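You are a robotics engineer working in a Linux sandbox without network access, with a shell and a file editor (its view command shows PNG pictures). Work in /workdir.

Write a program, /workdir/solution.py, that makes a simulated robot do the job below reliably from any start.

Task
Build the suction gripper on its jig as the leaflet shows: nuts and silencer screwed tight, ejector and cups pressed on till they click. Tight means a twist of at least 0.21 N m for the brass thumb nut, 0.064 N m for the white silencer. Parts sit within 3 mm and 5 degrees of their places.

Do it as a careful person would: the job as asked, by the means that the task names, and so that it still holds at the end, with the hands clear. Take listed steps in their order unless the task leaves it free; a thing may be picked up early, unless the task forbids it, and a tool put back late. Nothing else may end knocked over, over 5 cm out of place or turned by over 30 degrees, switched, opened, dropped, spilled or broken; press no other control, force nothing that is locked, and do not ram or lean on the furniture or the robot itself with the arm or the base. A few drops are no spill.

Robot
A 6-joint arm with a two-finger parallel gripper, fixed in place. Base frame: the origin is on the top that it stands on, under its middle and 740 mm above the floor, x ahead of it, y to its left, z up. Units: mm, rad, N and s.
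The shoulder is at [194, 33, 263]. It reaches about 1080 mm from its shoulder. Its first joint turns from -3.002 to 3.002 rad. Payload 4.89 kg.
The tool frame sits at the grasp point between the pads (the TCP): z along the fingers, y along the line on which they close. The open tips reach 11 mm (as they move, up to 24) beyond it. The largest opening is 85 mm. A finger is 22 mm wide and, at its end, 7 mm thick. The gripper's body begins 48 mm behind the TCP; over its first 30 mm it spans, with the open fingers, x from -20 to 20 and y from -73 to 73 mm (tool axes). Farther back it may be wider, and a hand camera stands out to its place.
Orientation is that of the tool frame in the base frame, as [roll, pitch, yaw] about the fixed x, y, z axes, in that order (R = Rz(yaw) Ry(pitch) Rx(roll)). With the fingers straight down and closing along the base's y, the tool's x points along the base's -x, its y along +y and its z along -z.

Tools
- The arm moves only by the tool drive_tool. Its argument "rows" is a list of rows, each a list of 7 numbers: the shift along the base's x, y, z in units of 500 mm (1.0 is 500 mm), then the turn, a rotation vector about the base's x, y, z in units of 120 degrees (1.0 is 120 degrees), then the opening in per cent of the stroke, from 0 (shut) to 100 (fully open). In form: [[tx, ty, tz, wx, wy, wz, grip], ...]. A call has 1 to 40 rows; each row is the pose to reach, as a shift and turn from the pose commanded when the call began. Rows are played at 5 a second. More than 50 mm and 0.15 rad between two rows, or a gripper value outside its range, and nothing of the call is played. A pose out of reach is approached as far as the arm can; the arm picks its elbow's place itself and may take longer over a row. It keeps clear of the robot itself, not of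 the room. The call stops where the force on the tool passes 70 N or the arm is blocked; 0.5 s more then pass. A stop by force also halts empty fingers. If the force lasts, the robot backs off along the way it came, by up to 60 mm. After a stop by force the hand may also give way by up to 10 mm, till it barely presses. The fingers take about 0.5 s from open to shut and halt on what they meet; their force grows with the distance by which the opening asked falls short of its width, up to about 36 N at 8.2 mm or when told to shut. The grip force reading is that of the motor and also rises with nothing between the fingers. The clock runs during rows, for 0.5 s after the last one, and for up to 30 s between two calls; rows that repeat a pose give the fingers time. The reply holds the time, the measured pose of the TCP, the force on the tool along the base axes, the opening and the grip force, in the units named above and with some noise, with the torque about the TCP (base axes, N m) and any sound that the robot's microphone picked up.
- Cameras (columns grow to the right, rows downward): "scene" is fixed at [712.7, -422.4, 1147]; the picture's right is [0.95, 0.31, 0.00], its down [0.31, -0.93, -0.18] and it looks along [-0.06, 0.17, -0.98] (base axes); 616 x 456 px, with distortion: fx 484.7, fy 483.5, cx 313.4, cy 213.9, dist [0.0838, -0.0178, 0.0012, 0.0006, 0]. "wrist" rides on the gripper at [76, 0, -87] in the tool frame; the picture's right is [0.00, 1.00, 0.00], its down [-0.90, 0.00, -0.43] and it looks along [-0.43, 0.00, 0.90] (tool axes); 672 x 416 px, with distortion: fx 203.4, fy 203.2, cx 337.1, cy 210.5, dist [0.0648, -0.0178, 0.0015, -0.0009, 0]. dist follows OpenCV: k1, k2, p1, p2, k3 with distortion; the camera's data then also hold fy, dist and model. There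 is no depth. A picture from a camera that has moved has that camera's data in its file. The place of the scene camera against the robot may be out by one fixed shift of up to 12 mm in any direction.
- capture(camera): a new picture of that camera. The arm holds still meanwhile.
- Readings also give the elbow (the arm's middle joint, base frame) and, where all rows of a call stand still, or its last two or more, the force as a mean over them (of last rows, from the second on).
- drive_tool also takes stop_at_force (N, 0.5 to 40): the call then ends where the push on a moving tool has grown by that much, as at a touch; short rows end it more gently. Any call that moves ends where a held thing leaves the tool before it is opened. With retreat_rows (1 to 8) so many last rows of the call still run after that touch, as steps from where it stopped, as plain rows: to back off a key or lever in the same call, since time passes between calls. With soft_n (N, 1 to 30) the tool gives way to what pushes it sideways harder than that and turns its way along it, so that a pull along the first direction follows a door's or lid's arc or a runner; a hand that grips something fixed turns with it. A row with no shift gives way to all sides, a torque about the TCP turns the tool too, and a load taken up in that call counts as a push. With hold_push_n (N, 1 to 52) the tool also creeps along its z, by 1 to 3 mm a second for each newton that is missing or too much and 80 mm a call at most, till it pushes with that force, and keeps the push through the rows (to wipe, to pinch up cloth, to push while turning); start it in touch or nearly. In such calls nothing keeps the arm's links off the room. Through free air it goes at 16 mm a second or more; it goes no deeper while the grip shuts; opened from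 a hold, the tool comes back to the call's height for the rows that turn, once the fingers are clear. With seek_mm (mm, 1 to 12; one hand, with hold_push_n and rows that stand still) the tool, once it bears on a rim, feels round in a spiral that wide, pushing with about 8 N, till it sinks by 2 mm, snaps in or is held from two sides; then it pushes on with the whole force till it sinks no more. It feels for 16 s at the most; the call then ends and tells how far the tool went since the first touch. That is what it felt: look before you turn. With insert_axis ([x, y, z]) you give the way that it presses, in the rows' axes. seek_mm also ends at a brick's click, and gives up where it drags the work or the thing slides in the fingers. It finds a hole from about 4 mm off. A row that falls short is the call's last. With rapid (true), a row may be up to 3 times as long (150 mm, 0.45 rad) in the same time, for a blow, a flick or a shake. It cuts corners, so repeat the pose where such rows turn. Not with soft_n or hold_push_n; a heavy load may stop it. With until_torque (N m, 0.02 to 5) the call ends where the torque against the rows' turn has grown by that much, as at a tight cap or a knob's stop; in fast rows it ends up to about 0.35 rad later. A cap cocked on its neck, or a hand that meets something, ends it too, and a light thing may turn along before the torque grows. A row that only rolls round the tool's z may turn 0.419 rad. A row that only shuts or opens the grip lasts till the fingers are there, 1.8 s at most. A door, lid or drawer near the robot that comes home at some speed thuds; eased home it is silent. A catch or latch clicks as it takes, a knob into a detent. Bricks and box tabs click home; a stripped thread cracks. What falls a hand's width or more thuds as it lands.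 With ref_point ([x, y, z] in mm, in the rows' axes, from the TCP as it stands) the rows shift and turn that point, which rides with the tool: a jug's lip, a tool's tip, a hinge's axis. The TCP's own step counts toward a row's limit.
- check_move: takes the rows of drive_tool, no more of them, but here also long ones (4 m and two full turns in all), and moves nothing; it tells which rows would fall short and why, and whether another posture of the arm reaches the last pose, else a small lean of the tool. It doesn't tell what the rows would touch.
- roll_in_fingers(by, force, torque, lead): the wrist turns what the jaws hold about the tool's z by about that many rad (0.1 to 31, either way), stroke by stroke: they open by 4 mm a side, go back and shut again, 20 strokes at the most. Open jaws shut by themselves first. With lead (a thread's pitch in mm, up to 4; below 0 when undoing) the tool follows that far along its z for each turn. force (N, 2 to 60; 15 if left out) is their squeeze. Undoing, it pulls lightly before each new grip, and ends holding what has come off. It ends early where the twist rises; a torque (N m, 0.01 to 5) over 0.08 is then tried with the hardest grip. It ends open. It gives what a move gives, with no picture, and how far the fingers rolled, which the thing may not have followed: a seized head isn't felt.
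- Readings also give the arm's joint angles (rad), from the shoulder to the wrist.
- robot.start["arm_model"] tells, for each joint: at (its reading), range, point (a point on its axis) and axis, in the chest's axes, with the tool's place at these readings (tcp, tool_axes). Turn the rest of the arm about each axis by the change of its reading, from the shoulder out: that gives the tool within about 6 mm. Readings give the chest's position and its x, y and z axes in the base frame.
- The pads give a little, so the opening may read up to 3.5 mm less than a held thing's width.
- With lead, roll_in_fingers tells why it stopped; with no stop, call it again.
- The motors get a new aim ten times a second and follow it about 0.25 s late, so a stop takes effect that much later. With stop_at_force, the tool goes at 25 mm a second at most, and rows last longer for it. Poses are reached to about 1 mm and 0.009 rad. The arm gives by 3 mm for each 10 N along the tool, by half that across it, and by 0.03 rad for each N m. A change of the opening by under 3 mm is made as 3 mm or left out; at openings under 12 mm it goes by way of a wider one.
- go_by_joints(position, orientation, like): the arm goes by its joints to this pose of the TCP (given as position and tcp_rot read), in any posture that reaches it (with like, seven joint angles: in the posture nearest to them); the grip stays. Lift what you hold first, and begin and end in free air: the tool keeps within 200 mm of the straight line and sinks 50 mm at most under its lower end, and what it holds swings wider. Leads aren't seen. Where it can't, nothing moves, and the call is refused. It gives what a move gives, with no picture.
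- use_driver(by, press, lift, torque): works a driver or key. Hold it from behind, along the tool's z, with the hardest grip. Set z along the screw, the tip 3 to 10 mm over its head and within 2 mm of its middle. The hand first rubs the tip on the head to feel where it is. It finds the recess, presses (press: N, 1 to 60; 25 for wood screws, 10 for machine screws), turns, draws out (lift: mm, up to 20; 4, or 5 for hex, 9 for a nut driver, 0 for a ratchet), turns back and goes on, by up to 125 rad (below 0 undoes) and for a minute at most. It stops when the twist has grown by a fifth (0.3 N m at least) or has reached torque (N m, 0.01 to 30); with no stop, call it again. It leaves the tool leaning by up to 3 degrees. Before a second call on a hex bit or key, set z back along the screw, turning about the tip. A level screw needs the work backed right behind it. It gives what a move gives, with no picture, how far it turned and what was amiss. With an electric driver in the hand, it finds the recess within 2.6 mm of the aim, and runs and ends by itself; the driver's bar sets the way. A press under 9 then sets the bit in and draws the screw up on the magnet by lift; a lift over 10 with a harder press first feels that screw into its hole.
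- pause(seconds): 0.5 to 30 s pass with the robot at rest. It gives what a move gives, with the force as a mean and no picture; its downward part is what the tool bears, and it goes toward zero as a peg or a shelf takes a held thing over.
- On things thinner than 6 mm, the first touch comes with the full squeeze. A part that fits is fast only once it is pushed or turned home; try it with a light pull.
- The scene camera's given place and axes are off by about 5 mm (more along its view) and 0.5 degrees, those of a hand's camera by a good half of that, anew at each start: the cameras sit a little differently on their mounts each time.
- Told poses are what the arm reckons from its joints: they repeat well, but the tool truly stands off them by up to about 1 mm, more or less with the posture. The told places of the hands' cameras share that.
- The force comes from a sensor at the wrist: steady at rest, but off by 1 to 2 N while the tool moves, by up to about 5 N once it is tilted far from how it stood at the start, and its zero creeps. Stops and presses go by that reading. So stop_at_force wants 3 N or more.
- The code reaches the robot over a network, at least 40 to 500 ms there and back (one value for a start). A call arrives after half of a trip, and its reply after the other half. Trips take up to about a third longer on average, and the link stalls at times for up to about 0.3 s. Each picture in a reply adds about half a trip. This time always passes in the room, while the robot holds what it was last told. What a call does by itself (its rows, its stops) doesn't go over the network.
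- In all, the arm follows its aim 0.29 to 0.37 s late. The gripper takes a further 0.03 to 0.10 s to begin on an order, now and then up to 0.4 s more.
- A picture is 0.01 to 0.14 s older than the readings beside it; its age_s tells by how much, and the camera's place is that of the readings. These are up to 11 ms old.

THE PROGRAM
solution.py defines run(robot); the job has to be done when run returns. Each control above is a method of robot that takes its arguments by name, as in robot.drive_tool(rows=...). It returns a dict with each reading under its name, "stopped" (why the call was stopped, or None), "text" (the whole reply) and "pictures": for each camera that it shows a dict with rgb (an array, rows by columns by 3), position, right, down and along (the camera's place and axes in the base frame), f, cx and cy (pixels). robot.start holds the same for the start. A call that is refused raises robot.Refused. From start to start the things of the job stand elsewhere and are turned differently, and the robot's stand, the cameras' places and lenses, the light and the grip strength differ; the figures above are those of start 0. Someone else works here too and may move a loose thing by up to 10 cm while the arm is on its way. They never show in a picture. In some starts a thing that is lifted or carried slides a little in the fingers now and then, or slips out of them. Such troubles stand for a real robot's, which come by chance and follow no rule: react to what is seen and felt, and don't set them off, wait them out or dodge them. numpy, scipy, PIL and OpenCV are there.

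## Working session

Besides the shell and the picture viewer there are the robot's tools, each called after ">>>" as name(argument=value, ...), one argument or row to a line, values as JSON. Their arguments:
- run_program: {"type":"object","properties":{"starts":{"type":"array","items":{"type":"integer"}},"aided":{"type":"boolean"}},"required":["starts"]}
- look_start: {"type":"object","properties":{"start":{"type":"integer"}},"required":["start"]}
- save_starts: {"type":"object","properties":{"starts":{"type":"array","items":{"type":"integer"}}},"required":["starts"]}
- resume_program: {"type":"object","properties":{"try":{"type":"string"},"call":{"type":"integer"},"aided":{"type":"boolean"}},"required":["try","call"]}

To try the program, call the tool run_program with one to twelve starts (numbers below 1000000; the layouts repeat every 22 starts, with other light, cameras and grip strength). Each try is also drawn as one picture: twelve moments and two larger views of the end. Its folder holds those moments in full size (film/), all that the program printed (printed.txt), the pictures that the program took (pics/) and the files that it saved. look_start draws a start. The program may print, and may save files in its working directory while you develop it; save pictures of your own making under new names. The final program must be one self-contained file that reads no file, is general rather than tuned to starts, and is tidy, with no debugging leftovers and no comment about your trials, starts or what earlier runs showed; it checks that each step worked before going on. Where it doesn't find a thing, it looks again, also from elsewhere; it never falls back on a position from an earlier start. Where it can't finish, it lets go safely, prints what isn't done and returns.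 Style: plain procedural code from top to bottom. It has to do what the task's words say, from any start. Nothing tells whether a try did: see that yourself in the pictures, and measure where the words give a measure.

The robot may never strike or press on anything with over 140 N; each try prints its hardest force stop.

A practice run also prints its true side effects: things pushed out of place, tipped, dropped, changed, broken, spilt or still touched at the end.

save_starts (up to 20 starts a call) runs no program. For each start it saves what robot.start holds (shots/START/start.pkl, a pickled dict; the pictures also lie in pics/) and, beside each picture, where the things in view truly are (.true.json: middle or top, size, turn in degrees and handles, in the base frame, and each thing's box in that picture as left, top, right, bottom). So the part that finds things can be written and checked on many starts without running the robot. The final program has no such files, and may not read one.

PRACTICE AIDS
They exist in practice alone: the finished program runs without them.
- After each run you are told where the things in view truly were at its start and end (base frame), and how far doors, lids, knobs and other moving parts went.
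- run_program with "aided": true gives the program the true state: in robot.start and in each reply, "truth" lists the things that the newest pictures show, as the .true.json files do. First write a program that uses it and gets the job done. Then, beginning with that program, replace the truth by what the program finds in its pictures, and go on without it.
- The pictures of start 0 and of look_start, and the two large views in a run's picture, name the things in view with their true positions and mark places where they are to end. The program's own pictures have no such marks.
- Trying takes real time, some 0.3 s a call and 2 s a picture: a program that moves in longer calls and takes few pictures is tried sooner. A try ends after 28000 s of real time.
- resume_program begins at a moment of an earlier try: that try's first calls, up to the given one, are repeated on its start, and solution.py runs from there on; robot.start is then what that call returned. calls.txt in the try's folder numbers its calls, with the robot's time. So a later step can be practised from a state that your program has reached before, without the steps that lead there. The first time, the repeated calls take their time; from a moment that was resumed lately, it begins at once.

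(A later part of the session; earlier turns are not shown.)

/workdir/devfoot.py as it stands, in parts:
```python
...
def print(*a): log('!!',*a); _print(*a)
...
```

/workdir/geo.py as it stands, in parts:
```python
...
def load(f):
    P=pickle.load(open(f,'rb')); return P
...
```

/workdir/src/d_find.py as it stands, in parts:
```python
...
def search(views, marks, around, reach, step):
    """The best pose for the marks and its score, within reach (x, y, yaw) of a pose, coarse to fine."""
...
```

>>> run_program(
  starts=[213,200,219,204,209,238,205,208,211,214,207,201],
)

```text
start 213: the program ran to its end; ended at 1568 s after 977 calls; force stops 0; side effects: none; picture: runs/052_start213/film.png
truly, at the start (base frame, mm): gripper spine middle [334.0, 150.0, 20.0], turned 34.0 degrees; black cup rail middle [139.0, 339.0, 23.0], turned 49.0 degrees; yellow buffer sleeve middle [311.0, 425.0, 21.0], turned -73.0 degrees; yellow buffer sleeve middle [679.0, 473.0, 11.0], turned 56.0 degrees; black cup rail middle [125.0, 241.0, 23.0], turned 42.0 degrees; yellow buffer sleeve middle [547.0, 638.0, 19.0], turned -10.0 degrees; yellow buffer sleeve middle [552.0, 775.0, 11.0], turned -87.0 degrees; brass thumb nut middle [453.0, 689.0, 8.0], turned 14.0 degrees; blue suction cup middle [834.0, 632.0, 17.0], turned -121.0 degrees; blue suction cup middle [404.0, 518.0, 27.0], turned -99.0 degrees; brass thumb nut middle [530.0, 587.0, 16.0], turned 81.0 degrees; blue suction cup middle [750.0, 544.0, 17.0], turned 75.0 degrees; blue suction cup middle [330.0, 603.0, 17.0], turned 142.0 degrees; red vacuum ejector middle [40.0, 177.0, 13.0], turned 41.0 degrees; white silencer middle [598.0, 592.0, 19.0], turned 35.0 degrees; leaflet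 middle [185.0, 714.0, 133.0], turned 43.0 degrees
truly, at the end (base frame, mm): gripper spine middle [361.0, 417.0, 60.0], turned 45.0 degrees; black cup rail middle [427.0, 485.0, 79.0], turned 45.0 degrees; yellow buffer sleeve middle [238.0, 406.0, 81.0], turned -83.0 degrees; yellow buffer sleeve middle [350.0, 293.0, 81.0], turned 56.0 degrees; black cup rail middle [294.0, 349.0, 79.0], turned 45.0 degrees; yellow buffer sleeve middle [371.0, 540.0, 81.0], turned -11.0 degrees; yellow buffer sleeve middle [483.0, 429.0, 81.0], turned -102.0 degrees; brass thumb nut middle [294.0, 349.0, 78.0], turned -43.0 degrees; blue suction cup middle [350.0, 293.0, 109.0], turned -123.0 degrees; blue suction cup middle [370.0, 541.0, 109.0], turned -101.0 degrees; brass thumb nut middle [427.0, 485.0, 78.0], turned 45.0 degrees; blue suction cup middle [237.0, 406.0, 109.0], turned 88.0 degrees; blue suction cup middle [484.0, 428.0, 109.0], turned 126.0 degrees; red vacuum ejector middle [361.0, 417.0, 69.0], turned 45.0 degrees; white silencer middle [361.0, 417.0, 91.0], turned 12.0 degrees
Trying again: the silencer is not where it was.
The gripper is built.

start 200: the program ran to its end; ended at 1983 s after 1124 calls; force stops 0; side effects: none; picture: runs/052_start200/film.png
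truly, at the start (base frame, mm): gripper spine middle [493.0, -191.0, 20.0], turned -163.0 degrees; black cup rail middle [463.0, -5.0, 23.0], turned 7.0 degrees; yellow buffer sleeve middle [684.0, 123.0, 11.0], turned -174.0 degrees; yellow buffer sleeve middle [883.0, -4.0, 19.0], turned 28.0 degrees; black cup rail middle [319.0, 70.0, 23.0], turned -3.0 degrees; yellow buffer sleeve middle [1017.0, -71.0, 19.0], turned 53.0 degrees; yellow buffer sleeve middle [821.0, -201.0, 11.0], turned 94.0 degrees; brass thumb nut middle [919.0, -167.0, 12.0], turned -17.0 degrees; blue suction cup middle [1086.0, -194.0, 17.0], turned 85.0 degrees; blue suction cup middle [799.0, -141.0, 17.0], turned -96.0 degrees; brass thumb nut middle [977.0, -200.0, 8.0], turned 39.0 degrees; blue suction cup middle [690.0, -195.0, 17.0], turned 74.0 degrees; blue suction cup middle [937.0, 109.0, 17.0], turned 98.0 degrees; red vacuum ejector middle [376.0, -30.0, 13.0], turned 96.0 degrees; white silencer middle [708.0, -76.0, 21.0], turned 96.0 degrees
truly, at the end (base frame, mm): gripper spine middle [650.0, -10.0, 60.0], turned 0.0 degrees; black cup rail middle [555.0, -10.0, 79.0], turned 0.0 degrees; yellow buffer sleeve middle [745.0, -90.0, 81.0], turned -172.0 degrees; yellow buffer sleeve middle [554.0, -90.0, 81.0], turned 14.0 degrees; black cup rail middle [745.0, -10.0, 79.0], turned 0.0 degrees; yellow buffer sleeve middle [555.0, 70.0, 81.0], turned 38.0 degrees; yellow buffer sleeve middle [745.0, 70.0, 81.0], turned 111.0 degrees; brass thumb nut middle [745.0, -10.0, 78.0], turned -124.0 degrees; blue suction cup middle [554.0, -90.0, 109.0], turned 117.0 degrees; blue suction cup middle [745.0, -90.0, 109.0], turned -96.0 degrees; brass thumb nut middle [555.0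, -10.0, 78.0], turned 51.0 degrees; blue suction cup middle [555.0, 70.0, 109.0], turned 87.0 degrees; blue suction cup middle [745.0, 70.0, 109.0], turned 99.0 degrees; red vacuum ejector middle [650.0, -10.0, 69.0], turned 180.0 degrees; white silencer middle [650.0, -10.0, 91.0], turned 53.0 degrees; leaflet middle [639.0, 298.0, 133.0], turned -3.0 degrees
Trying again: the spine has left the fingers.
Trying again: the nut has left the fingers.
Trying again: the nut has left the fingers.
The gripper is built.

start 219: the program ran to its end; ended at 1567 s after 948 calls; force stops 0; side effects: none; picture: runs/052_start219/film.png
truly, at the start (base frame, mm): gripper spine middle [396.0, -129.0, 20.0], turned 161.0 degrees; black cup rail middle [418.0, 117.0, 23.0], turned -9.0 degrees; yellow buffer sleeve middle [614.0, -134.0, 11.0], turned -13.0 degrees; yellow buffer sleeve middle [1076.0, 147.0, 11.0], turned -8.0 degrees; black cup rail middle [319.0, 185.0, 23.0], turned -22.0 degrees; yellow buffer sleeve middle [786.0, -154.0, 11.0], turned 27.0 degrees; yellow buffer sleeve middle [838.0, -14.0, 19.0], turned -16.0 degrees; brass thumb nut middle [820.0, 159.0, 8.0], turned 143.0 degrees; blue suction cup middle [538.0, -1.0, 27.0], turned -126.0 degrees; blue suction cup middle [615.0, 86.0, 27.0], turned -86.0 degrees; brass thumb nut middle [718.0, -158.0, 8.0], turned 136.0 degrees; blue suction cup middle [1014.0, -106.0, 25.0], turned -108.0 degrees; blue suction cup middle [951.0, 18.0, 25.0], turned -132.0 degrees; red vacuum ejector middle [186.0, 106.0, 13.0], turned 29.0 degrees; white silencer middle [760.0, -30.0, 11.0], turned -170.0 degrees
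truly, at the end (base frame, mm): gripper spine middle [600.0, 40.0, 60.0], turned 180.0 degrees; black cup rail middle [694.0, 39.0, 79.0], turned 0.0 degrees; yellow buffer sleeve middle [614.0, -134.0, 11.0], turned -13.0 degrees; yellow buffer sleeve middle [958.0, 189.0, 11.0], turned 52.0 degrees; black cup rail middle [504.0, 41.0, 79.0], turned -1.0 degrees; yellow buffer sleeve middle [786.0, -154.0, 11.0], turned 27.0 degrees; yellow buffer sleeve middle [838.0, -14.0, 19.0], turned -16.0 degrees; brass thumb nut middle [695.0, 39.0, 78.0], turned 92.0 degrees; blue suction cup middle [240.0, 309.0, 17.0], turned -64.0 degrees; blue suction cup middle [390.0, 339.0, 17.0], turned -59.0 degrees; brass thumb nut middle [505.0, 41.0, 78.0], turned 105.0 degrees; blue suction cup middle [899.0, 161.0, 17.0], turned -108.0 degrees; blue suction cup middle [951.0, 18.0, 25.0], turned -132.0 degrees; red vacuum ejector middle [600.0, 40.0, 69.0], turned 0.0 degrees; white silencer middle [-26.0, 285.0, 11.0], turned -41.0 degrees
Trying again: the silencer has left the fingers.
Trying again: the spine does not go in.
Trying again: no loose silencer is to be found.
Trying again: no loose silencer is to be found.
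Trying again: no loose silencer is to be found.
Giving up: no loose silencer is to be found.
Not done: 1 x silencer not fitted, 4 x sleeve not fitted, 4 x cup not fitted.

start 204: the program ran to its end; ended at 1589 s after 891 calls; force stops 0; side effects: none; picture: runs/052_start204/film.png
truly, at the start (base frame, mm): gripper spine middle [440.0, -247.0, 20.0], turned 48.0 degrees; black cup rail middle [328.0, 0.0, 23.0], turned 38.0 degrees; yellow buffer sleeve middle [896.0, 441.0, 11.0], turned -69.0 degrees; yellow buffer sleeve middle [934.0, 270.0, 19.0], turned 85.0 degrees; black cup rail middle [239.0, -61.0, 23.0], turned -163.0 degrees; yellow buffer sleeve middle [596.0, 457.0, 11.0], turned 111.0 degrees; yellow buffer sleeve middle [744.0, 436.0, 11.0], turned -67.0 degrees; brass thumb nut middle [752.0, 332.0, 16.0], turned -45.0 degrees; blue suction cup middle [648.0, 201.0, 17.0], turned -58.0 degrees; blue suction cup middle [704.0, 44.0, 17.0], turned 55.0 degrees; brass thumb nut middle [566.0, 181.0, 18.0], turned -172.0 degrees; blue suction cup middle [825.0, 282.0, 25.0], turned -20.0 degrees; blue suction cup middle [790.0, 197.0, 25.0], turned 112.0 degrees; red vacuum ejector middle [439.0, -111.0, 13.0], turned -17.0 degrees; white silencer middle [908.0, 166.0, 11.0], turned -125.0 degrees; leaflet middle [333.0, 333.0, 133.0], turned 42.0 degrees
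truly, at the end (base frame, mm): gripper spine middle [538.0, 99.0, 60.0], turned 45.0 degrees; black cup rail middle [605.0, 167.0, 79.0], turned 45.0 degrees; yellow buffer sleeve middle [526.0, -24.0, 81.0], turned -113.0 degrees; yellow buffer sleeve middle [661.0, 110.0, 81.0], turned 84.0 degrees; black cup rail middle [470.0, 33.0, 79.0], turned -135.0 degrees; yellow buffer sleeve middle [549.0, 223.0, 81.0], turned -81.0 degrees; brass thumb nut middle [605.0, 167.0, 78.0], turned -94.0 degrees; blue suction cup middle [527.0, -24.0, 109.0], turned -89.0 degrees; blue suction cup middle [414.0, 90.0, 109.0], turned 51.0 degrees; brass thumb nut middle [470.0, 32.0, 78.0], turned 116.0 degrees; blue suction cup middle [661.0, 110.0, 109.0], turned -36.0 degrees; blue suction cup middle [548.0, 224.0, 109.0], turned 114.0 degrees; red vacuum ejector middle [538.0, 100.0, 69.0], turned 45.0 degrees; white silencer middle [538.0, 100.0, 91.0], turned -104.0 degrees; leaflet middle [333.0, 333.0, 133.0], turned 42.0 degrees
The gripper is built.

start 209: the program ran to its end; ended at 1623 s after 892 calls; force stops 0; side effects: none; picture: runs/052_start209/film.png
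truly, at the start (base frame, mm): gripper spine middle [395.0, -554.0, 20.0], turned 169.0 degrees; black cup rail middle [299.0, -235.0, 23.0], turned -168.0 degrees; yellow buffer sleeve middle [882.0, -475.0, 19.0], turned -155.0 degrees; yellow buffer sleeve middle [780.0, -303.0, 19.0], turned 92.0 degrees; black cup rail middle [200.0, -324.0, 23.0], turned -2.0 degrees; yellow buffer sleeve middle [569.0, -509.0, 11.0], turned 154.0 degrees; yellow buffer sleeve middle [834.0, -437.0, 19.0], turned 10.0 degrees; brass thumb nut middle [431.0, -303.0, 18.0], turned -37.0 degrees; blue suction cup middle [894.0, -157.0, 17.0], turned -2.0 degrees; blue suction cup middle [787.0, -531.0, 17.0], turned -78.0 degrees; brass thumb nut middle [440.0, -405.0, 18.0], turned -115.0 degrees; blue suction cup middle [700.0, -413.0, 25.0], turned 133.0 degrees; blue suction cup middle [680.0, -237.0, 17.0], turned 150.0 degrees; red vacuum ejector middle [92.0, -354.0, 13.0], turned -4.0 degrees; white silencer middle [582.0, -415.0, 21.0], turned -144.0 degrees; leaflet middle [621.0, -93.0, 133.0], turned 0.0 degrees
truly, at the end (base frame, mm): gripper spine middle [500.0, -360.0, 60.0], turned 180.0 degrees; black cup rail middle [595.0, -361.0, 79.0], turned -180.0 degrees; yellow buffer sleeve middle [595.0, -440.0, 81.0], turned 175.0 degrees; yellow buffer sleeve middle [594.0, -281.0, 81.0], turned 77.0 degrees; black cup rail middle [405.0, -359.0, 79.0], turned 0.0 degrees; yellow buffer sleeve middle [405.0, -279.0, 81.0], turned 154.0 degrees; yellow buffer sleeve middle [405.0, -439.0, 81.0], turned -26.0 degrees; brass thumb nut middle [405.0, -359.0, 78.0], turned -83.0 degrees; blue suction cup middle [405.0, -439.0, 109.0], turned -56.0 degrees; blue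 suction cup middle [406.0, -279.0, 109.0], turned -93.0 degrees; brass thumb nut middle [595.0, -361.0, 78.0], turned -160.0 degrees; blue suction cup middle [595.0, -281.0, 109.0], turned 134.0 degrees; blue suction cup middle [595.0, -441.0, 109.0], turned 136.0 degrees; red vacuum ejector middle [500.0, -360.0, 69.0], turned 0.0 degrees; white silencer middle [500.0, -360.0, 91.0], turned 175.0 degrees; leaflet middle [621.0, -93.0, 133.0], turned 0.0 degrees
The gripper is built.

start 238: the program ran to its end; ended at 1694 s after 939 calls; force stops 0; side effects: none; picture: runs/052_start238/film.png
truly, at the start (base frame, mm): gripper spine middle [253.0, -233.0, 20.0], turned 9.0 degrees; black cup rail middle [375.0, -53.0, 23.0], turned -6.0 degrees; yellow buffer sleeve middle [899.0, -272.0, 11.0], turned 132.0 degrees; yellow buffer sleeve middle [688.0, -7.0, 11.0], turned 21.0 degrees; black cup rail middle [579.0, -237.0, 23.0], turned 92.0 degrees; yellow buffer sleeve middle [961.0, -268.0, 11.0], turned -98.0 degrees; yellow buffer sleeve middle [772.0, -265.0, 11.0], turned -2.0 degrees; brass thumb nut middle [812.0, 107.0, 8.0], turned -154.0 degrees; blue suction cup middle [900.0, -108.0, 25.0], turned 34.0 degrees; blue suction cup middle [749.0, 82.0, 17.0], turned 167.0 degrees; brass thumb nut middle [720.0, -269.0, 8.0], turned -155.0 degrees; blue suction cup middle [695.0, -153.0, 17.0], turned 45.0 degrees; blue suction cup middle [858.0, -275.0, 17.0], turned -167.0 degrees; red vacuum ejector middle [307.0, -116.0, 13.0], turned -91.0 degrees; white silencer middle [979.0, -190.0, 19.0], turned -15.0 degrees
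truly, at the end (base frame, mm): gripper spine middle [550.0, -60.0, 60.0], turned 0.0 degrees; black cup rail middle [645.0, -60.0, 79.0], turned -180.0 degrees; yellow buffer sleeve middle [455.0, -140.0, 81.0], turned 118.0 degrees; yellow buffer sleeve middle [645.0, 20.0, 81.0], turned 5.0 degrees; black cup rail middle [454.0, -61.0, 79.0], turned -180.0 degrees; yellow buffer sleeve middle [646.0, -140.0, 81.0], turned -96.0 degrees; yellow buffer sleeve middle [454.0, 19.0, 81.0], turned 13.0 degrees; brass thumb nut middle [645.0, -59.0, 78.0], turned 162.0 degrees; blue suction cup middle [645.0, 20.0, 109.0], turned 34.0 degrees; blue suction cup middle [455.0, -141.0, 109.0], turned 137.0 degrees; brass thumb nut middle [455.0, -61.0, 78.0], turned 171.0 degrees; blue suction cup middle [645.0, -140.0, 109.0], turned -58.0 degrees; blue suction cup middle [454.0, 19.0, 109.0], turned 52.0 degrees; red vacuum ejector middle [550.0, -60.0, 69.0], turned 0.0 degrees; white silencer middle [550.0, -60.0, 91.0], turned -66.0 degrees; leaflet middle [478.0, 194.0, 133.0], turned -6.0 degrees
The gripper is built.

start 205: the program ran to its end; ended at 1455 s after 1050 calls; force stops 0; side effects: none; picture: runs/052_start205/film.png
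truly, at the start (base frame, mm): gripper spine middle [366.0, -319.0, 20.0], turned -7.0 degrees; black cup rail middle [406.0, -109.0, 23.0], turned -161.0 degrees; yellow buffer sleeve middle [814.0, -347.0, 11.0], turned -67.0 degrees; yellow buffer sleeve middle [878.0, -367.0, 11.0], turned 130.0 degrees; black cup rail middle [308.0, -128.0, 23.0], turned 8.0 degrees; yellow buffer sleeve middle [680.0, -354.0, 11.0], turned 92.0 degrees; yellow buffer sleeve middle [752.0, -254.0, 10.0], turned 105.0 degrees; brass thumb nut middle [626.0, -311.0, 8.0], turned 137.0 degrees; blue suction cup middle [764.0, -207.0, 24.0], turned 61.0 degrees; blue suction cup middle [823.0, -19.0, 17.0], turned -47.0 degrees; brass thumb nut middle [886.0, -155.0, 16.0], turned 145.0 degrees; blue suction cup middle [654.0, -116.0, 27.0], turned -113.0 degrees; blue suction cup middle [1008.0, -255.0, 25.0], turned 56.0 degrees; red vacuum ejector middle [204.0, -85.0, 13.0], turned 25.0 degrees; white silencer middle [1079.0, 4.0, 11.0], turned 58.0 degrees; leaflet middle [578.0, 152.0, 133.0], turned 5.0 degrees
truly, at the end (base frame, mm): gripper spine middle [463.0, -200.0, 32.0], turned -9.0 degrees; black cup rail middle [555.0, -219.0, 60.0], turned 171.0 degrees; yellow buffer sleeve middle [814.0, -347.0, 11.0], turned -67.0 degrees; yellow buffer sleeve middle [878.0, -367.0, 11.0], turned 130.0 degrees; black cup rail middle [368.0, -187.0, 43.0], turned -9.0 degrees; yellow buffer sleeve middle [680.0, -354.0, 11.0], turned 92.0 degrees; yellow buffer sleeve middle [720.0, 20.0, 11.0], turned -23.0 degrees; brass thumb nut middle [555.0, -218.0, 59.0], turned 111.0 degrees; blue suction cup middle [243.0, -223.0, 17.0], turned -150.0 degrees; blue suction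 cup middle [823.0, -19.0, 17.0], turned -47.0 degrees; brass thumb nut middle [367.0, -188.0, 49.0], turned 8.0 degrees; blue suction cup middle [929.0, 21.0, 17.0], turned -82.0 degrees; blue suction cup middle [868.0, 141.0, 17.0], turned 145.0 degrees; red vacuum ejector middle [204.0, -85.0, 13.0], turned 25.0 degrees; white silencer middle [900.0, -40.0, 17.0], turned 46.0 degrees
Trying again: the nut does not go in.
Trying again: something lies where the nut was to go.
Trying again: the nut has left the fingers.
Trying again: no loose nut is to be found.
Trying again: no loose nut is to be found.
Trying again: no loose nut is to be found.
Giving up: no loose nut is to be found.
Not done: 1 x nut not fitted, 1 x ejector not fitted, 1 x silencer not fitted, 4 x sleeve not fitted, 4 x cup not fitted.

start 208: the program ran to its end; ended at 1725 s after 989 calls; force stops 0; side effects: none; picture: runs/052_start208/film.png
truly, at the start (base frame, mm): gripper spine middle [351.0, -221.0, 20.0], turned 4.0 degrees; black cup rail middle [425.0, 31.0, 23.0], turned -14.0 degrees; yellow buffer sleeve middle [444.0, -163.0, 10.0], turned -82.0 degrees; yellow buffer sleeve middle [726.0, -243.0, 11.0], turned -69.0 degrees; black cup rail middle [338.0, -5.0, 23.0], turned 5.0 degrees; yellow buffer sleeve middle [1085.0, -124.0, 10.0], turned 97.0 degrees; yellow buffer sleeve middle [948.0, -4.0, 19.0], turned 147.0 degrees; brass thumb nut middle [743.0, 84.0, 8.0], turned 163.0 degrees; blue suction cup middle [806.0, -250.0, 17.0], turned -165.0 degrees; blue suction cup middle [978.0, -91.0, 25.0], turned 95.0 degrees; brass thumb nut middle [629.0, -209.0, 8.0], turned 169.0 degrees; blue suction cup middle [956.0, 114.0, 17.0], turned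 42.0 degrees; blue suction cup middle [913.0, -245.0, 17.0], turned 19.0 degrees; red vacuum ejector middle [235.0, -69.0, 13.0], turned -26.0 degrees; white silencer middle [690.0, -98.0, 21.0], turned -150.0 degrees
truly, at the end (base frame, mm): gripper spine middle [600.0, -60.0, 60.0], turned 180.0 degrees; black cup rail middle [695.0, -60.0, 79.0], turned 0.0 degrees; yellow buffer sleeve middle [506.0, 21.0, 81.0], turned -83.0 degrees; yellow buffer sleeve middle [695.0, 20.0, 81.0], turned -54.0 degrees; black cup rail middle [506.0, -59.0, 79.0], turned 0.0 degrees; yellow buffer sleeve middle [695.0, -140.0, 81.0], turned -89.0 degrees; brass thumb nut middle [505.0, -59.0, 78.0], turned 101.0 degrees; blue suction cup middle [695.0, -140.0, 109.0], turned -164.0 degrees; blue suction cup middle [506.0, 21.0, 109.0], turned 95.0 degrees; brass thumb nut middle [695.0, -61.0, 78.0], turned 146.0 degrees; blue suction cup middle [505.0, -139.0, 109.0], turned 15.0 degrees; blue suction cup middle [695.0, 20.0, 109.0], turned 35.0 degrees; red vacuum ejector middle [600.0, -60.0, 69.0], turned 0.0 degrees; white silencer middle [600.0, -60.0, 91.0], turned 35.0 degrees; leaflet middle [604.0, 268.0, 133.0], turned 0.0 degrees
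Trying again: the sleeve has left the fingers.
Trying again: the silencer has left the fingers.
Trying again: the nut has left the fingers.
Trying again: the fingers did not close on the sleeve.
The gripper is built.

start 211: the program ran to its end; ended at 1765 s after 879 calls; force stops 0; side effects: none; picture: runs/052_start211/film.png
truly, at the start (base frame, mm): gripper spine middle [381.0, -267.0, 20.0], turned -17.0 degrees; black cup rail middle [456.0, -51.0, 23.0], turned -2.0 degrees; yellow buffer sleeve middle [614.0, -319.0, 11.0], turned -19.0 degrees; yellow buffer sleeve middle [723.0, -70.0, 21.0], turned -116.0 degrees; black cup rail middle [366.0, -70.0, 23.0], turned 171.0 degrees; yellow buffer sleeve middle [928.0, -304.0, 11.0], turned -177.0 degrees; yellow buffer sleeve middle [723.0, -154.0, 21.0], turned 28.0 degrees; brass thumb nut middle [869.0, -306.0, 8.0], turned 84.0 degrees; blue suction cup middle [826.0, -105.0, 25.0], turned 128.0 degrees; blue suction cup middle [703.0, -295.0, 17.0], turned 136.0 degrees; brass thumb nut middle [1077.0, -216.0, 16.0], turned -98.0 degrees; blue suction cup middle [934.0, -4.0, 17.0], turned -31.0 degrees; blue suction cup middle [818.0, 39.0, 17.0], turned 41.0 degrees; red vacuum ejector middle [277.0, -115.0, 13.0], turned -14.0 degrees; white silencer middle [1101.0, -132.0, 12.0], turned 80.0 degrees
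truly, at the end (base frame, mm): gripper spine middle [650.0, -110.0, 60.0], turned 0.0 degrees; black cup rail middle [555.0, -109.0, 79.0], turned 0.0 degrees; yellow buffer sleeve middle [555.0, -29.0, 81.0], turned -4.0 degrees; black cup rail middle [745.0, -111.0, 79.0], turned 180.0 degrees; yellow buffer sleeve middle [744.0, -191.0, 81.0], turned -176.0 degrees; yellow buffer sleeve middle [745.0, -31.0, 81.0], turned 39.0 degrees; brass thumb nut middle [555.0, -109.0, 78.0], turned 53.0 degrees; blue suction cup middle [555.0, -29.0, 109.0], turned 129.0 degrees; blue suction cup middle [554.0, -189.0, 109.0], turned 138.0 degrees; brass thumb nut middle [745.0, -111.0, 78.0], turned -112.0 degrees; blue suction cup middle [744.0, -191.0, 109.0], turned -45.0 degrees; blue suction cup middle [745.0, -31.0, 109.0], turned 43.0 degrees; red vacuum ejector middle [650.0, -110.0, 69.0], turned 0.0 degrees; white silencer middle [650.0, -110.0, 91.0], turned -147.0 degrees; leaflet middle [666.0, 221.0, 133.0], turned -2.0 degrees
Trying again: the fingers did not close on the sleeve.
The gripper is built.

start 214: the program ran to its end; ended at 1847 s after 1045 calls; force stops 0; side effects: none; picture: runs/052_start214/film.png
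truly, at the start (base frame, mm): gripper spine middle [204.0, -496.0, 20.0], turned 5.0 degrees; black cup rail middle [253.0, -301.0, 23.0], turned -175.0 degrees; yellow buffer sleeve middle [306.0, -342.0, 10.0], turned -100.0 degrees; yellow buffer sleeve middle [480.0, -273.0, 21.0], turned 159.0 degrees; black cup rail middle [179.0, -237.0, 23.0], turned 5.0 degrees; yellow buffer sleeve middle [568.0, -487.0, 11.0], turned -86.0 degrees; yellow buffer sleeve middle [944.0, -266.0, 11.0], turned -50.0 degrees; brass thumb nut middle [701.0, -174.0, 8.0], turned -86.0 degrees; blue suction cup middle [454.0, -386.0, 27.0], turned -76.0 degrees; blue suction cup middle [452.0, -179.0, 17.0], turned 113.0 degrees; brass thumb nut middle [773.0, -331.0, 16.0], turned 80.0 degrees; blue suction cup middle [618.0, -172.0, 17.0], turned 92.0 degrees; blue suction cup middle [1002.0, -377.0, 17.0], turned 106.0 degrees; red vacuum ejector middle [96.0, -280.0, 13.0], turned 4.0 degrees; white silencer middle [772.0, -255.0, 19.0], turned -133.0 degrees; leaflet middle [456.0, -21.0, 133.0], turned 4.0 degrees
truly, at the end (base frame, mm): gripper spine middle [450.0, -310.0, 60.0], turned 0.0 degrees; black cup rail middle [355.0, -309.0, 79.0], turned 180.0 degrees; yellow buffer sleeve middle [546.0, -231.0, 81.0], turned 160.0 degrees; yellow buffer sleeve middle [356.0, -389.0, 81.0], turned 129.0 degrees; black cup rail middle [546.0, -310.0, 79.0], turned 0.0 degrees; yellow buffer sleeve middle [356.0, -230.0, 81.0], turned -84.0 degrees; yellow buffer sleeve middle [545.0, -390.0, 81.0], turned -80.0 degrees; brass thumb nut middle [545.0, -310.0, 78.0], turned -127.0 degrees; blue suction cup middle [355.0, -229.0, 109.0], turned -89.0 degrees; blue suction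 cup middle [546.0, -230.0, 109.0], turned 115.0 degrees; brass thumb nut middle [355.0, -310.0, 78.0], turned 21.0 degrees; blue suction cup middle [545.0, -390.0, 109.0], turned 76.0 degrees; blue suction cup middle [355.0, -389.0, 109.0], turned 63.0 degrees; red vacuum ejector middle [450.0, -310.0, 69.0], turned 0.0 degrees; white silencer middle [450.0, -310.0, 91.0], turned 112.0 degrees; leaflet middle [455.0, -20.0, 133.0], turned 4.0 degrees
The gripper is built.

start 207: the program ran to its end; ended at 2046 s after 1067 calls; force stops 0; side effects: none; picture: runs/052_start207/film.png
truly, at the start (base frame, mm): gripper spine middle [179.0, -518.0, 20.0], turned -6.0 degrees; black cup rail middle [314.0, -293.0, 23.0], turned -19.0 degrees; yellow buffer sleeve middle [564.0, -508.0, 11.0], turned 56.0 degrees; yellow buffer sleeve middle [1039.0, -354.0, 11.0], turned 33.0 degrees; black cup rail middle [208.0, -323.0, 23.0], turned -2.0 degrees; yellow buffer sleeve middle [899.0, -549.0, 11.0], turned 121.0 degrees; yellow buffer sleeve middle [580.0, -410.0, 21.0], turned 166.0 degrees; brass thumb nut middle [646.0, -279.0, 8.0], turned 3.0 degrees; blue suction cup middle [651.0, -552.0, 17.0], turned -79.0 degrees; blue suction cup middle [758.0, -226.0, 17.0], turned 34.0 degrees; brass thumb nut middle [832.0, -347.0, 16.0], turned 172.0 degrees; blue suction cup middle [920.0, -400.0, 25.0], turned -53.0 degrees; blue suction cup middle [639.0, -464.0, 17.0], turned -54.0 degrees; red vacuum ejector middle [127.0, -446.0, 13.0], turned 14.0 degrees; white silencer middle [532.0, -405.0, 21.0], turned 126.0 degrees
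truly, at the end (base frame, mm): gripper spine middle [500.0, -360.0, 60.0], turned 0.0 degrees; black cup rail middle [405.0, -361.0, 79.0], turned 0.0 degrees; yellow buffer sleeve middle [405.0, -281.0, 81.0], turned 57.0 degrees; yellow buffer sleeve middle [596.0, -439.0, 81.0], turned -2.0 degrees; black cup rail middle [595.0, -359.0, 79.0], turned 0.0 degrees; yellow buffer sleeve middle [406.0, -441.0, 81.0], turned 33.0 degrees; yellow buffer sleeve middle [595.0, -279.0, 81.0], turned -179.0 degrees; brass thumb nut middle [595.0, -360.0, 78.0], turned -38.0 degrees; blue suction cup middle [406.0, -441.0, 109.0], turned -93.0 degrees; blue suction cup middle [405.0, -281.0, 109.0], turned 5.0 degrees; brass thumb nut middle [405.0, -360.0, 78.0], turned 109.0 degrees; blue suction cup middle [595.0, -279.0, 109.0], turned -67.0 degrees; blue suction cup middle [596.0, -439.0, 109.0], turned -35.0 degrees; red vacuum ejector middle [500.0, -360.0, 69.0], turned 0.0 degrees; white silencer middle [500.0, -360.0, 91.0], turned 22.0 degrees; leaflet middle [538.0, -44.0, 133.0], turned -8.0 degrees
Trying again: the fingers did not close on the nut.
The gripper is built.

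start 201: the program ran to its end; ended at 1825 s after 1081 calls; force stops 0; side effects: none; picture: runs/052_start201/film.png
truly, at the start (base frame, mm): gripper spine middle [236.0, -405.0, 20.0], turned 8.0 degrees; black cup rail middle [304.0, -247.0, 23.0], turned -3.0 degrees; yellow buffer sleeve middle [892.0, -468.0, 11.0], turned 45.0 degrees; yellow buffer sleeve middle [504.0, -219.0, 21.0], turned 125.0 degrees; black cup rail middle [246.0, -212.0, 23.0], turned 2.0 degrees; yellow buffer sleeve middle [546.0, -296.0, 21.0], turned -116.0 degrees; yellow buffer sleeve middle [819.0, -404.0, 19.0], turned -20.0 degrees; brass thumb nut middle [680.0, -135.0, 8.0], turned 175.0 degrees; blue suction cup middle [791.0, -274.0, 25.0], turned -100.0 degrees; blue suction cup middle [820.0, -469.0, 17.0], turned 25.0 degrees; brass thumb nut middle [653.0, -453.0, 8.0], turned -96.0 degrees; blue suction cup middle [768.0, -161.0, 17.0], turned -99.0 degrees; blue suction cup middle [1019.0, -287.0, 17.0], turned -98.0 degrees; red vacuum ejector middle [171.0, -258.0, 13.0], turned 100.0 degrees; white silencer middle [937.0, -110.0, 11.0], turned -71.0 degrees; leaflet middle [485.0, 8.0, 133.0], turned 1.0 degrees
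truly, at the end (base frame, mm): gripper spine middle [500.0, -260.0, 60.0], turned 0.0 degrees; black cup rail middle [594.0, -260.0, 79.0], turned 0.0 degrees; yellow buffer sleeve middle [403.0, -339.0, 81.0], turned 15.0 degrees; black cup rail middle [404.0, -259.0, 79.0], turned -1.0 degrees; yellow buffer sleeve middle [406.0, -180.0, 81.0], turned -132.0 degrees; yellow buffer sleeve middle [595.0, -181.0, 81.0], turned -18.0 degrees; brass thumb nut middle [595.0, -261.0, 78.0], turned 125.0 degrees; blue suction cup middle [595.0, -180.0, 109.0], turned -98.0 degrees; blue suction cup middle [403.0, -339.0, 109.0], turned 6.0 degrees; brass thumb nut middle [405.0, -259.0, 78.0], turned -131.0 degrees; blue suction cup middle [594.0, -340.0, 109.0], turned -113.0 degrees; blue suction cup middle [405.0, -179.0, 109.0], turned 143.0 degrees; red vacuum ejector middle [500.0, -260.0, 69.0], turned 180.0 degrees; white silencer middle [500.0, -260.0, 91.0], turned -17.0 degrees; leaflet middle [485.0, 9.0, 133.0], turned 1.0 degrees
Trying again: the sleeve has left the fingers.
The gripper is built.
```

```bash
cd /workdir; cp solution.py sol_v052.py; awk '{k=substr($4,1,3); if(k=="che") next; printf "%s:%d%s ", $1,$2,(k=="dri"?"":k)}' runs/052_start205/calls.txt | tr ' ' '\n' | awk -F: '$1>400 && $1<700' | tr '\n' ' '; echo; ls runs/052_start205/pics | grep png | sort -n | tr '\n' ' ' | sed 's/_wrist.png//g' | cut -c240-560
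```

```text
402:522 403:523 404:523cap 405:525 406:527 407:531 408:532 409:534 410:535 411:536 412:536cap 416:539 417:540 418:540cap 422:544 423:545 424:545cap 427:552 428:553 429:554 430:554cap 431:555 432:556 433:557 434:559 435:560 436:561 439:565 440:565 441:566cap 442:568 443:570 444:575 445:577 446:578 447:579 448:579cap 452:583 453:584 454:584cap 458:589 459:589 460:590cap 464:599 465:600 466:600cap 467:601 468:602 469:604 470:605 473:609 474:609 475:609cap 476:611 477:612 478:613 479:615 480:617 481:619 482:620 486:623 487:623 488:624cap 492:628 493:629 494:629cap 497:635 498:635 499:636cap 500:637 501:638 502:638 503:639 504:641 505:642 506:644 508:646 509:647 510:647cap 511:649 512:651 513:657 514:658 515:659 516:660 517:660cap 521:664 522:664 523:665cap 527:669 528:670 529:670cap 532:676 533:676 534:677cap 535:678 536:679 537:681 538:682 541:684 542:685 543:685cap 544:687 545:689 546:692 547:694 548:758rol 549:820rol 550:845rol 551:856rol 552:858 553:859 554:859cap 558:862 559:863 560:863cap 564:867 565:868 566:868cap 569:873 570:874 571:874cap 572:875 573:876 574:878 575:879 577:882 578:883 579:883cap 580:885 581:887 582:890 583:891 584:892 585:893 586:894 587:895 588:896 589:897 590:898 591:899 592:900 593:901 594:902 595:903 596:904 597:905 598:906 599:907 600:908 601:909 602:910 603:911 604:912 605:913 606:914 607:915 608:916 611:923 612:924 613:924cap 614:925 615:926 616:927 619:932 620:933 624:937 625:938 626:938cap 630:942 631:943 632:943cap 636:947 637:948 638:948cap 642:961 643:962 644:962cap 648:966 649:967 650:967cap 654:981 655:982 656:982cap 660:988 661:988 662:989cap 666:993 667:993 668:994cap 672:998 673:999 674:999cap 678:1006 679:1007 680:1007cap 684:1010 685:1011 686:1011cap 690:1014 691:1015 692:1015cap 696:1018 697:1018 698:1019cap 
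 483 490 496 502 509 518 531 537 543 554 561 568 574 579 588 601 607 614 619 627 662 675 681 687 694 700 706 712 718 724 730 736 743 749 755 761 767 773 780 786 792 798 804 810 816 830 836 842 850 856 862 868 874 880 886 892 898 904 911 917 923 929 935 941 947 961 967 973 981 987 993 999 1005 1011 1017 1023 1029 1035 10
```

View /workdir/runs/052_start205/film.png

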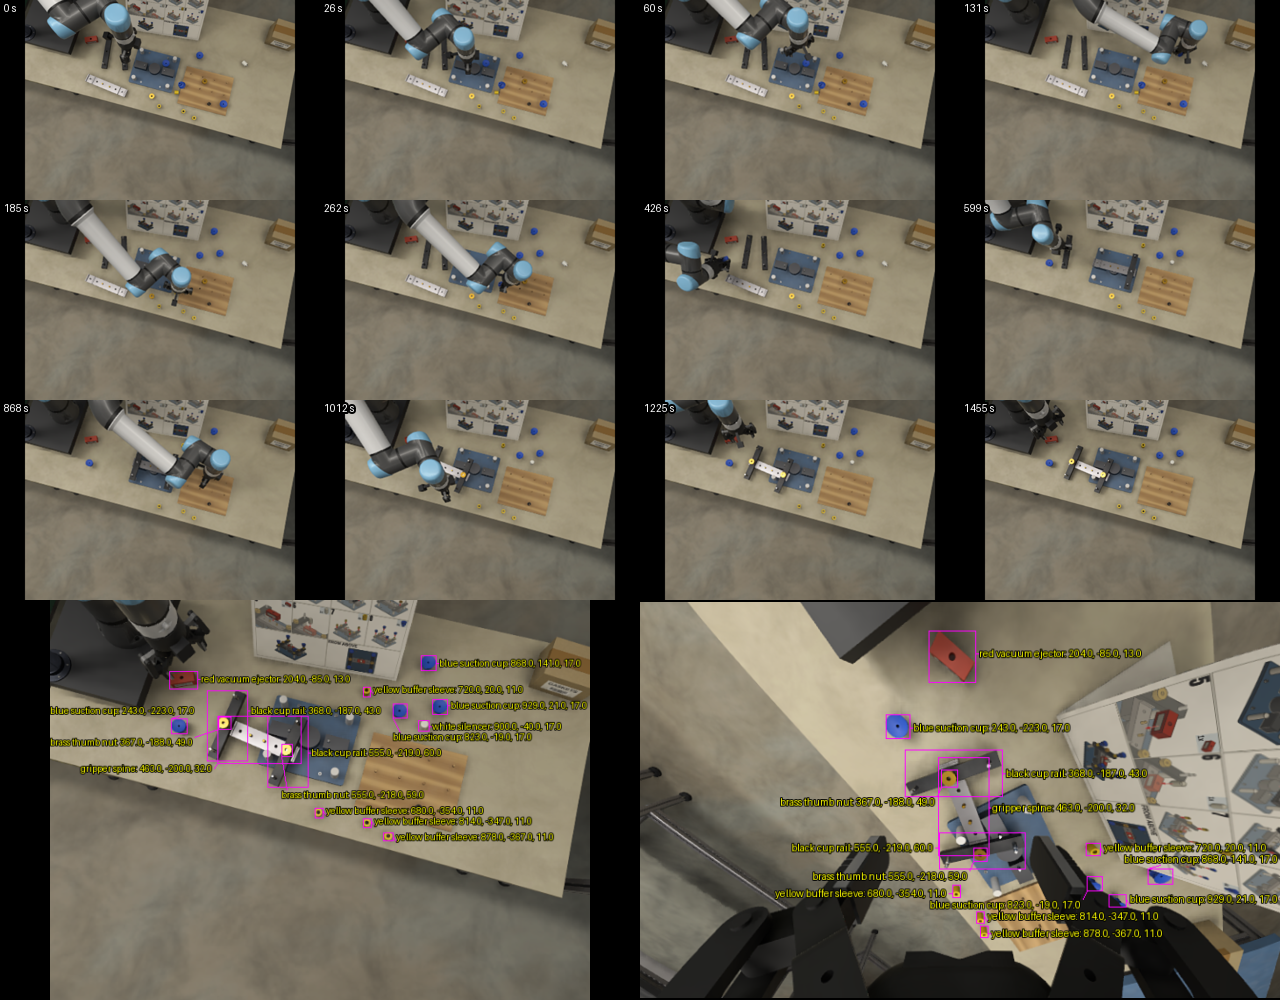

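```bash
cd /workdir; cat > st.py <<'E'
import glob,re,numpy as np
for kind in ('nut','silencer'):
    rows=[]
    for f in sorted(glob.glob('runs/04[1268]_*/log.txt')+glob.glob('runs/036_*/log.txt')):
        L=open(f).read().split('\n')
        for i,l in enumerate(L):
            if l.startswith('  feel '+kind):
                seat=np.array(re.search(r'\[([^\]]*)\]',l)[1].split(),float); zs=[]
                for m in L[i+1:]:
                    if 'drive' not in m: break
                    p=np.array(re.search(r' p\[([^\]]*)\]',m)[1].split(','),float); zs.append((round(p[2]-seat[2],1),(re.search(r'in row (\d+)',m) or [0,'-'])[1],re.search(r'drive (\d+)',m)[1],re.search(r'F\[([^\]]*)\]',m)[1].split(', ')[2]))
                rows.append((f[5:17],zs,m[:12]))
    ok=[r for r in rows if r[2].startswith('  in after')]
    lv=np.array([r[1][1][0] for r in ok]); en=np.array([r[1][-1][0] for r in ok])
    print(kind,len(rows),len(ok),'level',np.percentile(lv,[0,5,50,95,100]),'end',np.percentile(en,[0,5,50,95,100]),'sunk',np.sort(lv-en)[:12].round(1),np.percentile(lv-en,[50,100]),'taps',np.bincount([len(r[1])-2 for r in ok]))
    for r in sorted(rows,key=lambda r:-len(r[1]))[:4]: print(r[0],' '.join(f'{a}({b}/{c},{d})' for a,b,c,d in r[1][:12]))
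    for r in sorted(ok,key=lambda r:r[1][1][0]-r[1][-1][0])[:3]: print('  low',r[0],' '.join(f'{a}({b}/{c},{d})' for a,b,c,d in r[1][:12]))
E
python3 st.py; python3 - <<'E'
import cv2,numpy as np,json
ims=[]
for n in (579,588,627):
    f=f'/workdir/runs/052_start205/pics/{n}_wrist'
    im=cv2.resize(cv2.imread(f+'.png'),(504,312),interpolation=cv2.INTER_AREA); j=json.load(open(f+'.json'))
    cv2.putText(im,f"{n} {np.round(j['position']).astype(int)}",(3,14),0,0.5,(0,255,255),1); ims.append(im)
cv2.imwrite('/workdir/v/m.png',np.hstack(ims))
E
sed -i 's/for n in (579/for n in (579/' /dev/null 2>/dev/null; true
```

```text
nut 107 106 level [8.3 8.4 8.8 9.2 9.5] end [6.7 6.9 7.3 7.7 7.9] sunk [1.2 1.2 1.2 1.2 1.3 1.3 1.3 1.3 1.3 1.3 1.3 1.3] [1.5 2.1] taps [  0 106]
041_start141 17.9(-/1,-0.7) 7.8(8/8,0.5) 7.5(9/9,0.3) 7.1(9/9,-2.8) 7.2(2/9,-0.3) 7.2(9/9,0.4) 7.7(8/9,0.6) 7.7(8/9,0.1) 7.7(9/9,0.5) 7.6(8/9,0.5) 7.9(8/9,0.5) 7.9(8/9,-0.1)
036_start122 17.2(-/1,-0.1) 8.7(8/8,0.4) 7.2(9/9,0.1)
036_start122 17.5(-/1,0.0) 8.7(8/8,0.1) 7.1(9/9,0.5)
036_start123 17.1(-/1,-0.6) 8.6(8/8,0.1) 7.3(9/9,-2.9)
  low 042_start151 16.9(-/1,0.0) 9.1(7/8,0.7) 7.9(9/9,-1.1)
  low 041_start141 16.9(-/1,-0.8) 8.9(8/8,0.2) 7.7(9/9,0.0)
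  low 042_start145 17.9(-/1,-0.8) 8.9(8/8,0.1) 7.7(9/9,0.2)
silencer 51 51 level [6.1  7.   7.8  8.25 8.5 ] end [1.5  2.35 3.1  3.8  4.6 ] sunk [3.4 3.6 3.6 3.9 4.5 4.5 4.5 4.5 4.6 4.6 4.6 4.6] [4.7 5.1] taps [ 0 47  1  2  1]
036_start131 16.5(-/1,0.2) 7.2(8/8,1.2) 6.1(9/10,0.4) 6.0(10/10,0.2) 6.7(10/10,1.0) 2.7(10/10,1.0)
042_start148 16.5(-/1,0.2) 7.2(8/8,0.8) 6.5(9/10,0.9) 7.1(8/10,0.7) 2.5(10/10,0.8)
046_start160 16.5(-/1,0.4) 7.0(8/8,1.4) 5.7(9/10,0.5) 6.5(9/10,0.5) 2.2(10/10,0.6)
046_start158 16.6(-/1,0.4) 8.3(8/8,0.9) 6.8(10/10,-0.4) 3.3(10/10,0.5)
  low 048_start164 16.6(-/1,1.2) 7.6(8/8,1.2) 4.2(10/10,0.2)
  low 042_start147 16.3(-/1,-0.4) 7.6(8/8,-0.1) 4.0(10/10,1.5)
  low 048_start175 16.0(-/1,-0.3) 7.0(8/8,0.3) 3.4(10/10,-1.0)
```

```bash
cd /workdir; n=$(grep -n "nut does not go in" runs/041_start141/log.txt | head -1 | cut -d: -f1); sed -n "$((n-33)),$((n+14))p" runs/041_start141/log.txt | sed -E 's/ +/ /g; s/stopped in //; s/ t[0-9.]+//' | cut -c1-150; sed -n 578,612p runs/052_start205/calls.txt | awk '{printf "%s:%s ",$1,$2}'; grep -A5 "feel nut" runs/048_start175/log.txt | cut -c1-120 | head -7
```

```text
 #648 drive 13 p[404.3, -359.8, 142.6] F[0.3, -0.1, 0.0] w28.1/42.8
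 #649 drive 1 p[404.6, -359.9, 142.6] F[-0.1, 0.2, -0.4] w28.1/43.1
 #650 capture
 in_hand moved [-0.8 -0. -0. ] [ 0. 0. -0.] 
 feel nut [ 404.4 -358.9 103.7] y120.2 ax[ 0. -0. -1.]
 #651 drive 1 [6] p[409.1, -355.7, 121.6] F[-0.4, 0.1, -0.7] w28.1/42.7
 #652 drive 8 [3.5] p[409.3, -355.7, 111.5] F[-0.2, -0.5, 0.5] w28.1/43.0 row 8: FORCE
 #653 drive 9 [3.5] p[405.0, -359.3, 111.2] F[-0.1, 0.2, 0.3] w28.1/43.1 row 9: FORCE
 #654 drive 9 [3.5] p[404.3, -359.4, 110.8] F[0.1, -0.9, -2.8] w27.5/43.0 row 9: FORCE
 #655 drive 9 [3.5] p[404.2, -359.3, 110.9] F[-0.6, 0.1, -0.3] w27.5/43.0 row 2: FORCE
 #656 drive 9 [3.5] p[404.6, -358.9, 110.9] F[-0.6, 0.1, 0.4] w27.5/43.0 row 9: FORCE
 #657 drive 9 [3.5] p[404.2, -358.2, 111.4] F[0.1, -0.3, 0.6] w27.5/42.6 row 8: FORCE
 #658 drive 9 [3.5] p[403.8, -358.8, 111.4] F[-0.2, -0.3, 0.1] w27.5/42.8 row 8: FORCE
 #659 drive 9 [3.5] p[404.9, -358.0, 111.4] F[-0.2, -0.2, 0.5] w27.5/42.7 row 9: FORCE
 #660 drive 9 [3.5] p[405.6, -358.6, 111.3] F[-0.6, -0.2, 0.5] w27.5/42.0 row 8: FORCE
 #661 drive 9 [3.5] p[403.9, -359.8, 111.6] F[-0.3, -0.2, 0.5] w27.5/43.1 row 8: FORCE
 #662 drive 9 [3.5] p[404.2, -359.8, 111.6] F[-0.8, 0.2, -0.1] w27.5/42.7 row 8: FORCE
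 #663 drive 9 [3.5] p[403.7, -358.6, 111.8] F[-0.1, 0.0, 0.3] w27.5/42.3 row 8: FORCE
 #664 drive 9 [3.5] p[405.1, -359.8, 112.7] F[-0.7, 0.3, 0.6] w27.5/42.2 row 7: FORCE
 #665 drive 9 [3.5] p[402.8, -359.5, 112.6] F[-0.2, 0.1, 0.7] w27.5/42.6 row 8: FORCE
 #666 drive 9 [3.5] p[403.7, -357.9, 113.0] F[-0.5, -0.3, 0.4] w27.5/42.5 row 8: FORCE
 #667 drive 9 [3.5] p[405.6, -359.0, 111.5] F[-0.7, 0.1, 0.6] w27.5/42.4 row 8: FORCE
 #668 drive 9 [3.5] p[404.8, -360.8, 111.5] F[-0.8, 0.0, 0.1] w27.5/43.0 row 8: FORCE
 #669 drive 9 [3.5] p[404.4, -356.8, 113.1] F[-0.3, -0.2, 0.8] w27.5/43.4 row 7: FORCE
 #670 drive 9 [3.5] p[403.7, -358.7, 113.0] F[0.0, 0.2, 0.5] w27.5/42.7 row 7: FORCE
 #671 drive 9 [3.5] p[405.0, -358.1, 113.1] F[-0.5, -0.3, 0.4] w27.5/43.0 row 7: FORCE
 #672 drive 9 [3.5] p[402.7, -358.1, 113.1] F[-0.2, 0.0, 0.2] w27.5/43.0 row 7: FORCE
 #673 drive 9 [3.5] p[405.5, -359.6, 112.0] F[-0.8, 0.0, 0.0] w27.5/42.8 row 8: FORCE
 #674 drive 9 [3.5] p[404.6, -360.3, 111.8] F[-0.6, 0.2, -0.5] w27.5/42.7 row 8: FORCE
 #675 drive 9 [3.5] p[403.7, -360.5, 112.8] F[2.9, -0.7, -1.1] w27.5/42.9 row 8: FORCE
 #676 drive 9 [3.5] p[404.0, -357.4, 113.2] F[-0.2, -0.4, 0.7] w27.5/42.4 row 7: FORCE
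 #677 drive 9 [3.5] p[406.3, -357.6, 113.4] F[-0.7, 0.1, 0.4] w27.5/42.5 row 7: FORCE
 #678 drive 9 [3.5] p[406.5, -359.8, 113.3] F[-0.6, -0.1, 0.6] w27.5/43.0 row 7: FORCE
!! Trying again: the nut does not go in.
 #679 drive 6 p[406.1, -359.5, 163.2] F[-0.2, 0.4, -1.2] w27.5/43.0
 #682 drive 6 p[260.1, -389.8, 83.6] F[-0.3, -0.1, -0.7] w27.5/42.9
 #683 drive 1 p[260.3, -389.7, 83.6] F[-0.5, -0.1, -0.7] w27.5/42.9
 #684 capture
 in_hand moved [ 0.2 -0. 0. ] [-0. 0. 0.] 
 #685 drive 1 p[260.2, -389.8, 63.8] F[-0.7, 0.1, -0.3] w27.5/43.1
 #686 drive 5 [5] p[260.1, -389.8, 41.2] F[-0.2, 0.2, -0.1] w27.5/42.8
 #687 drive 10 [3.5] p[260.5, -390.0, 34.2] F[-0.5, -0.5, 0.6] w27.5/43.4 row 8: FORCE
 let go nut [ 260.4 -390.3 0.5] y-60.0 ax[0. 0. 1.] tool ax [-0. -0.01 -1. ]
 #688 drive 3 p[260.5, -390.0, 34.2] F[-0.4, -0.4, 0.4] w40.0/0.2
 #689 drive 4 p[260.2, -389.6, 84.2] F[-0.8, -0.1, -0.1] w40.0/0.0
 #693 drive 6 p[402.5, -353.7, 162.5] F[-0.6, -0.2, -0.5] w85.3/0.0
 #694 drive 1 p[402.2, -353.9, 162.3] F[-0.6, 0.1, -0.5] w85.3/0.0
 #695 capture
578:883.7 579:883.8 580:885.6 581:887.8 582:890.2 583:891.2 584:892.2 585:893.2 586:894.2 587:895.2 588:896.2 589:897.2 590:898.2 591:899.2 592:900.2 593:901.2 594:902.2 595:903.2 596:904.2 597:905.2 598:906.2 599:907.2 600:908.2 601:909.2 602:910.2 603:911.2 604:912.2 605:913.2 606:914.2 607:915.2 608:916.9 609:921.7 610:921.8 611:923.9 612:924.8   feel nut [693.   40.8  98.4] y164.1 ax[ 0.  0. -1.]
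      #426 drive 1 [6] t500.9 p[694.8, 46.0, 115.6] F[0.0, -0.1, -0.9] w29.6/29.9
      #427 drive 8 [3.5] t503.2 p[694.6, 46.2, 107.3] F[0.2, -0.5, 0.3] w29.6/30.1 stopped in row 8: FORCE
      #428 drive 9 [3.5] t505.6 p[693.4, 40.6, 105.6] F[0.7, -0.8, -1.2] w29.6/29.8 stopped in row 9: FORCE
  in after 3 calls at [ 0.4 -0.2  7.2]
      #429 drive 9 [4, 0.4] t508.1 p[694.2, 41.3, 105.4] F[3.6, 0.5, 1.3] w29.6/29.6
--
```

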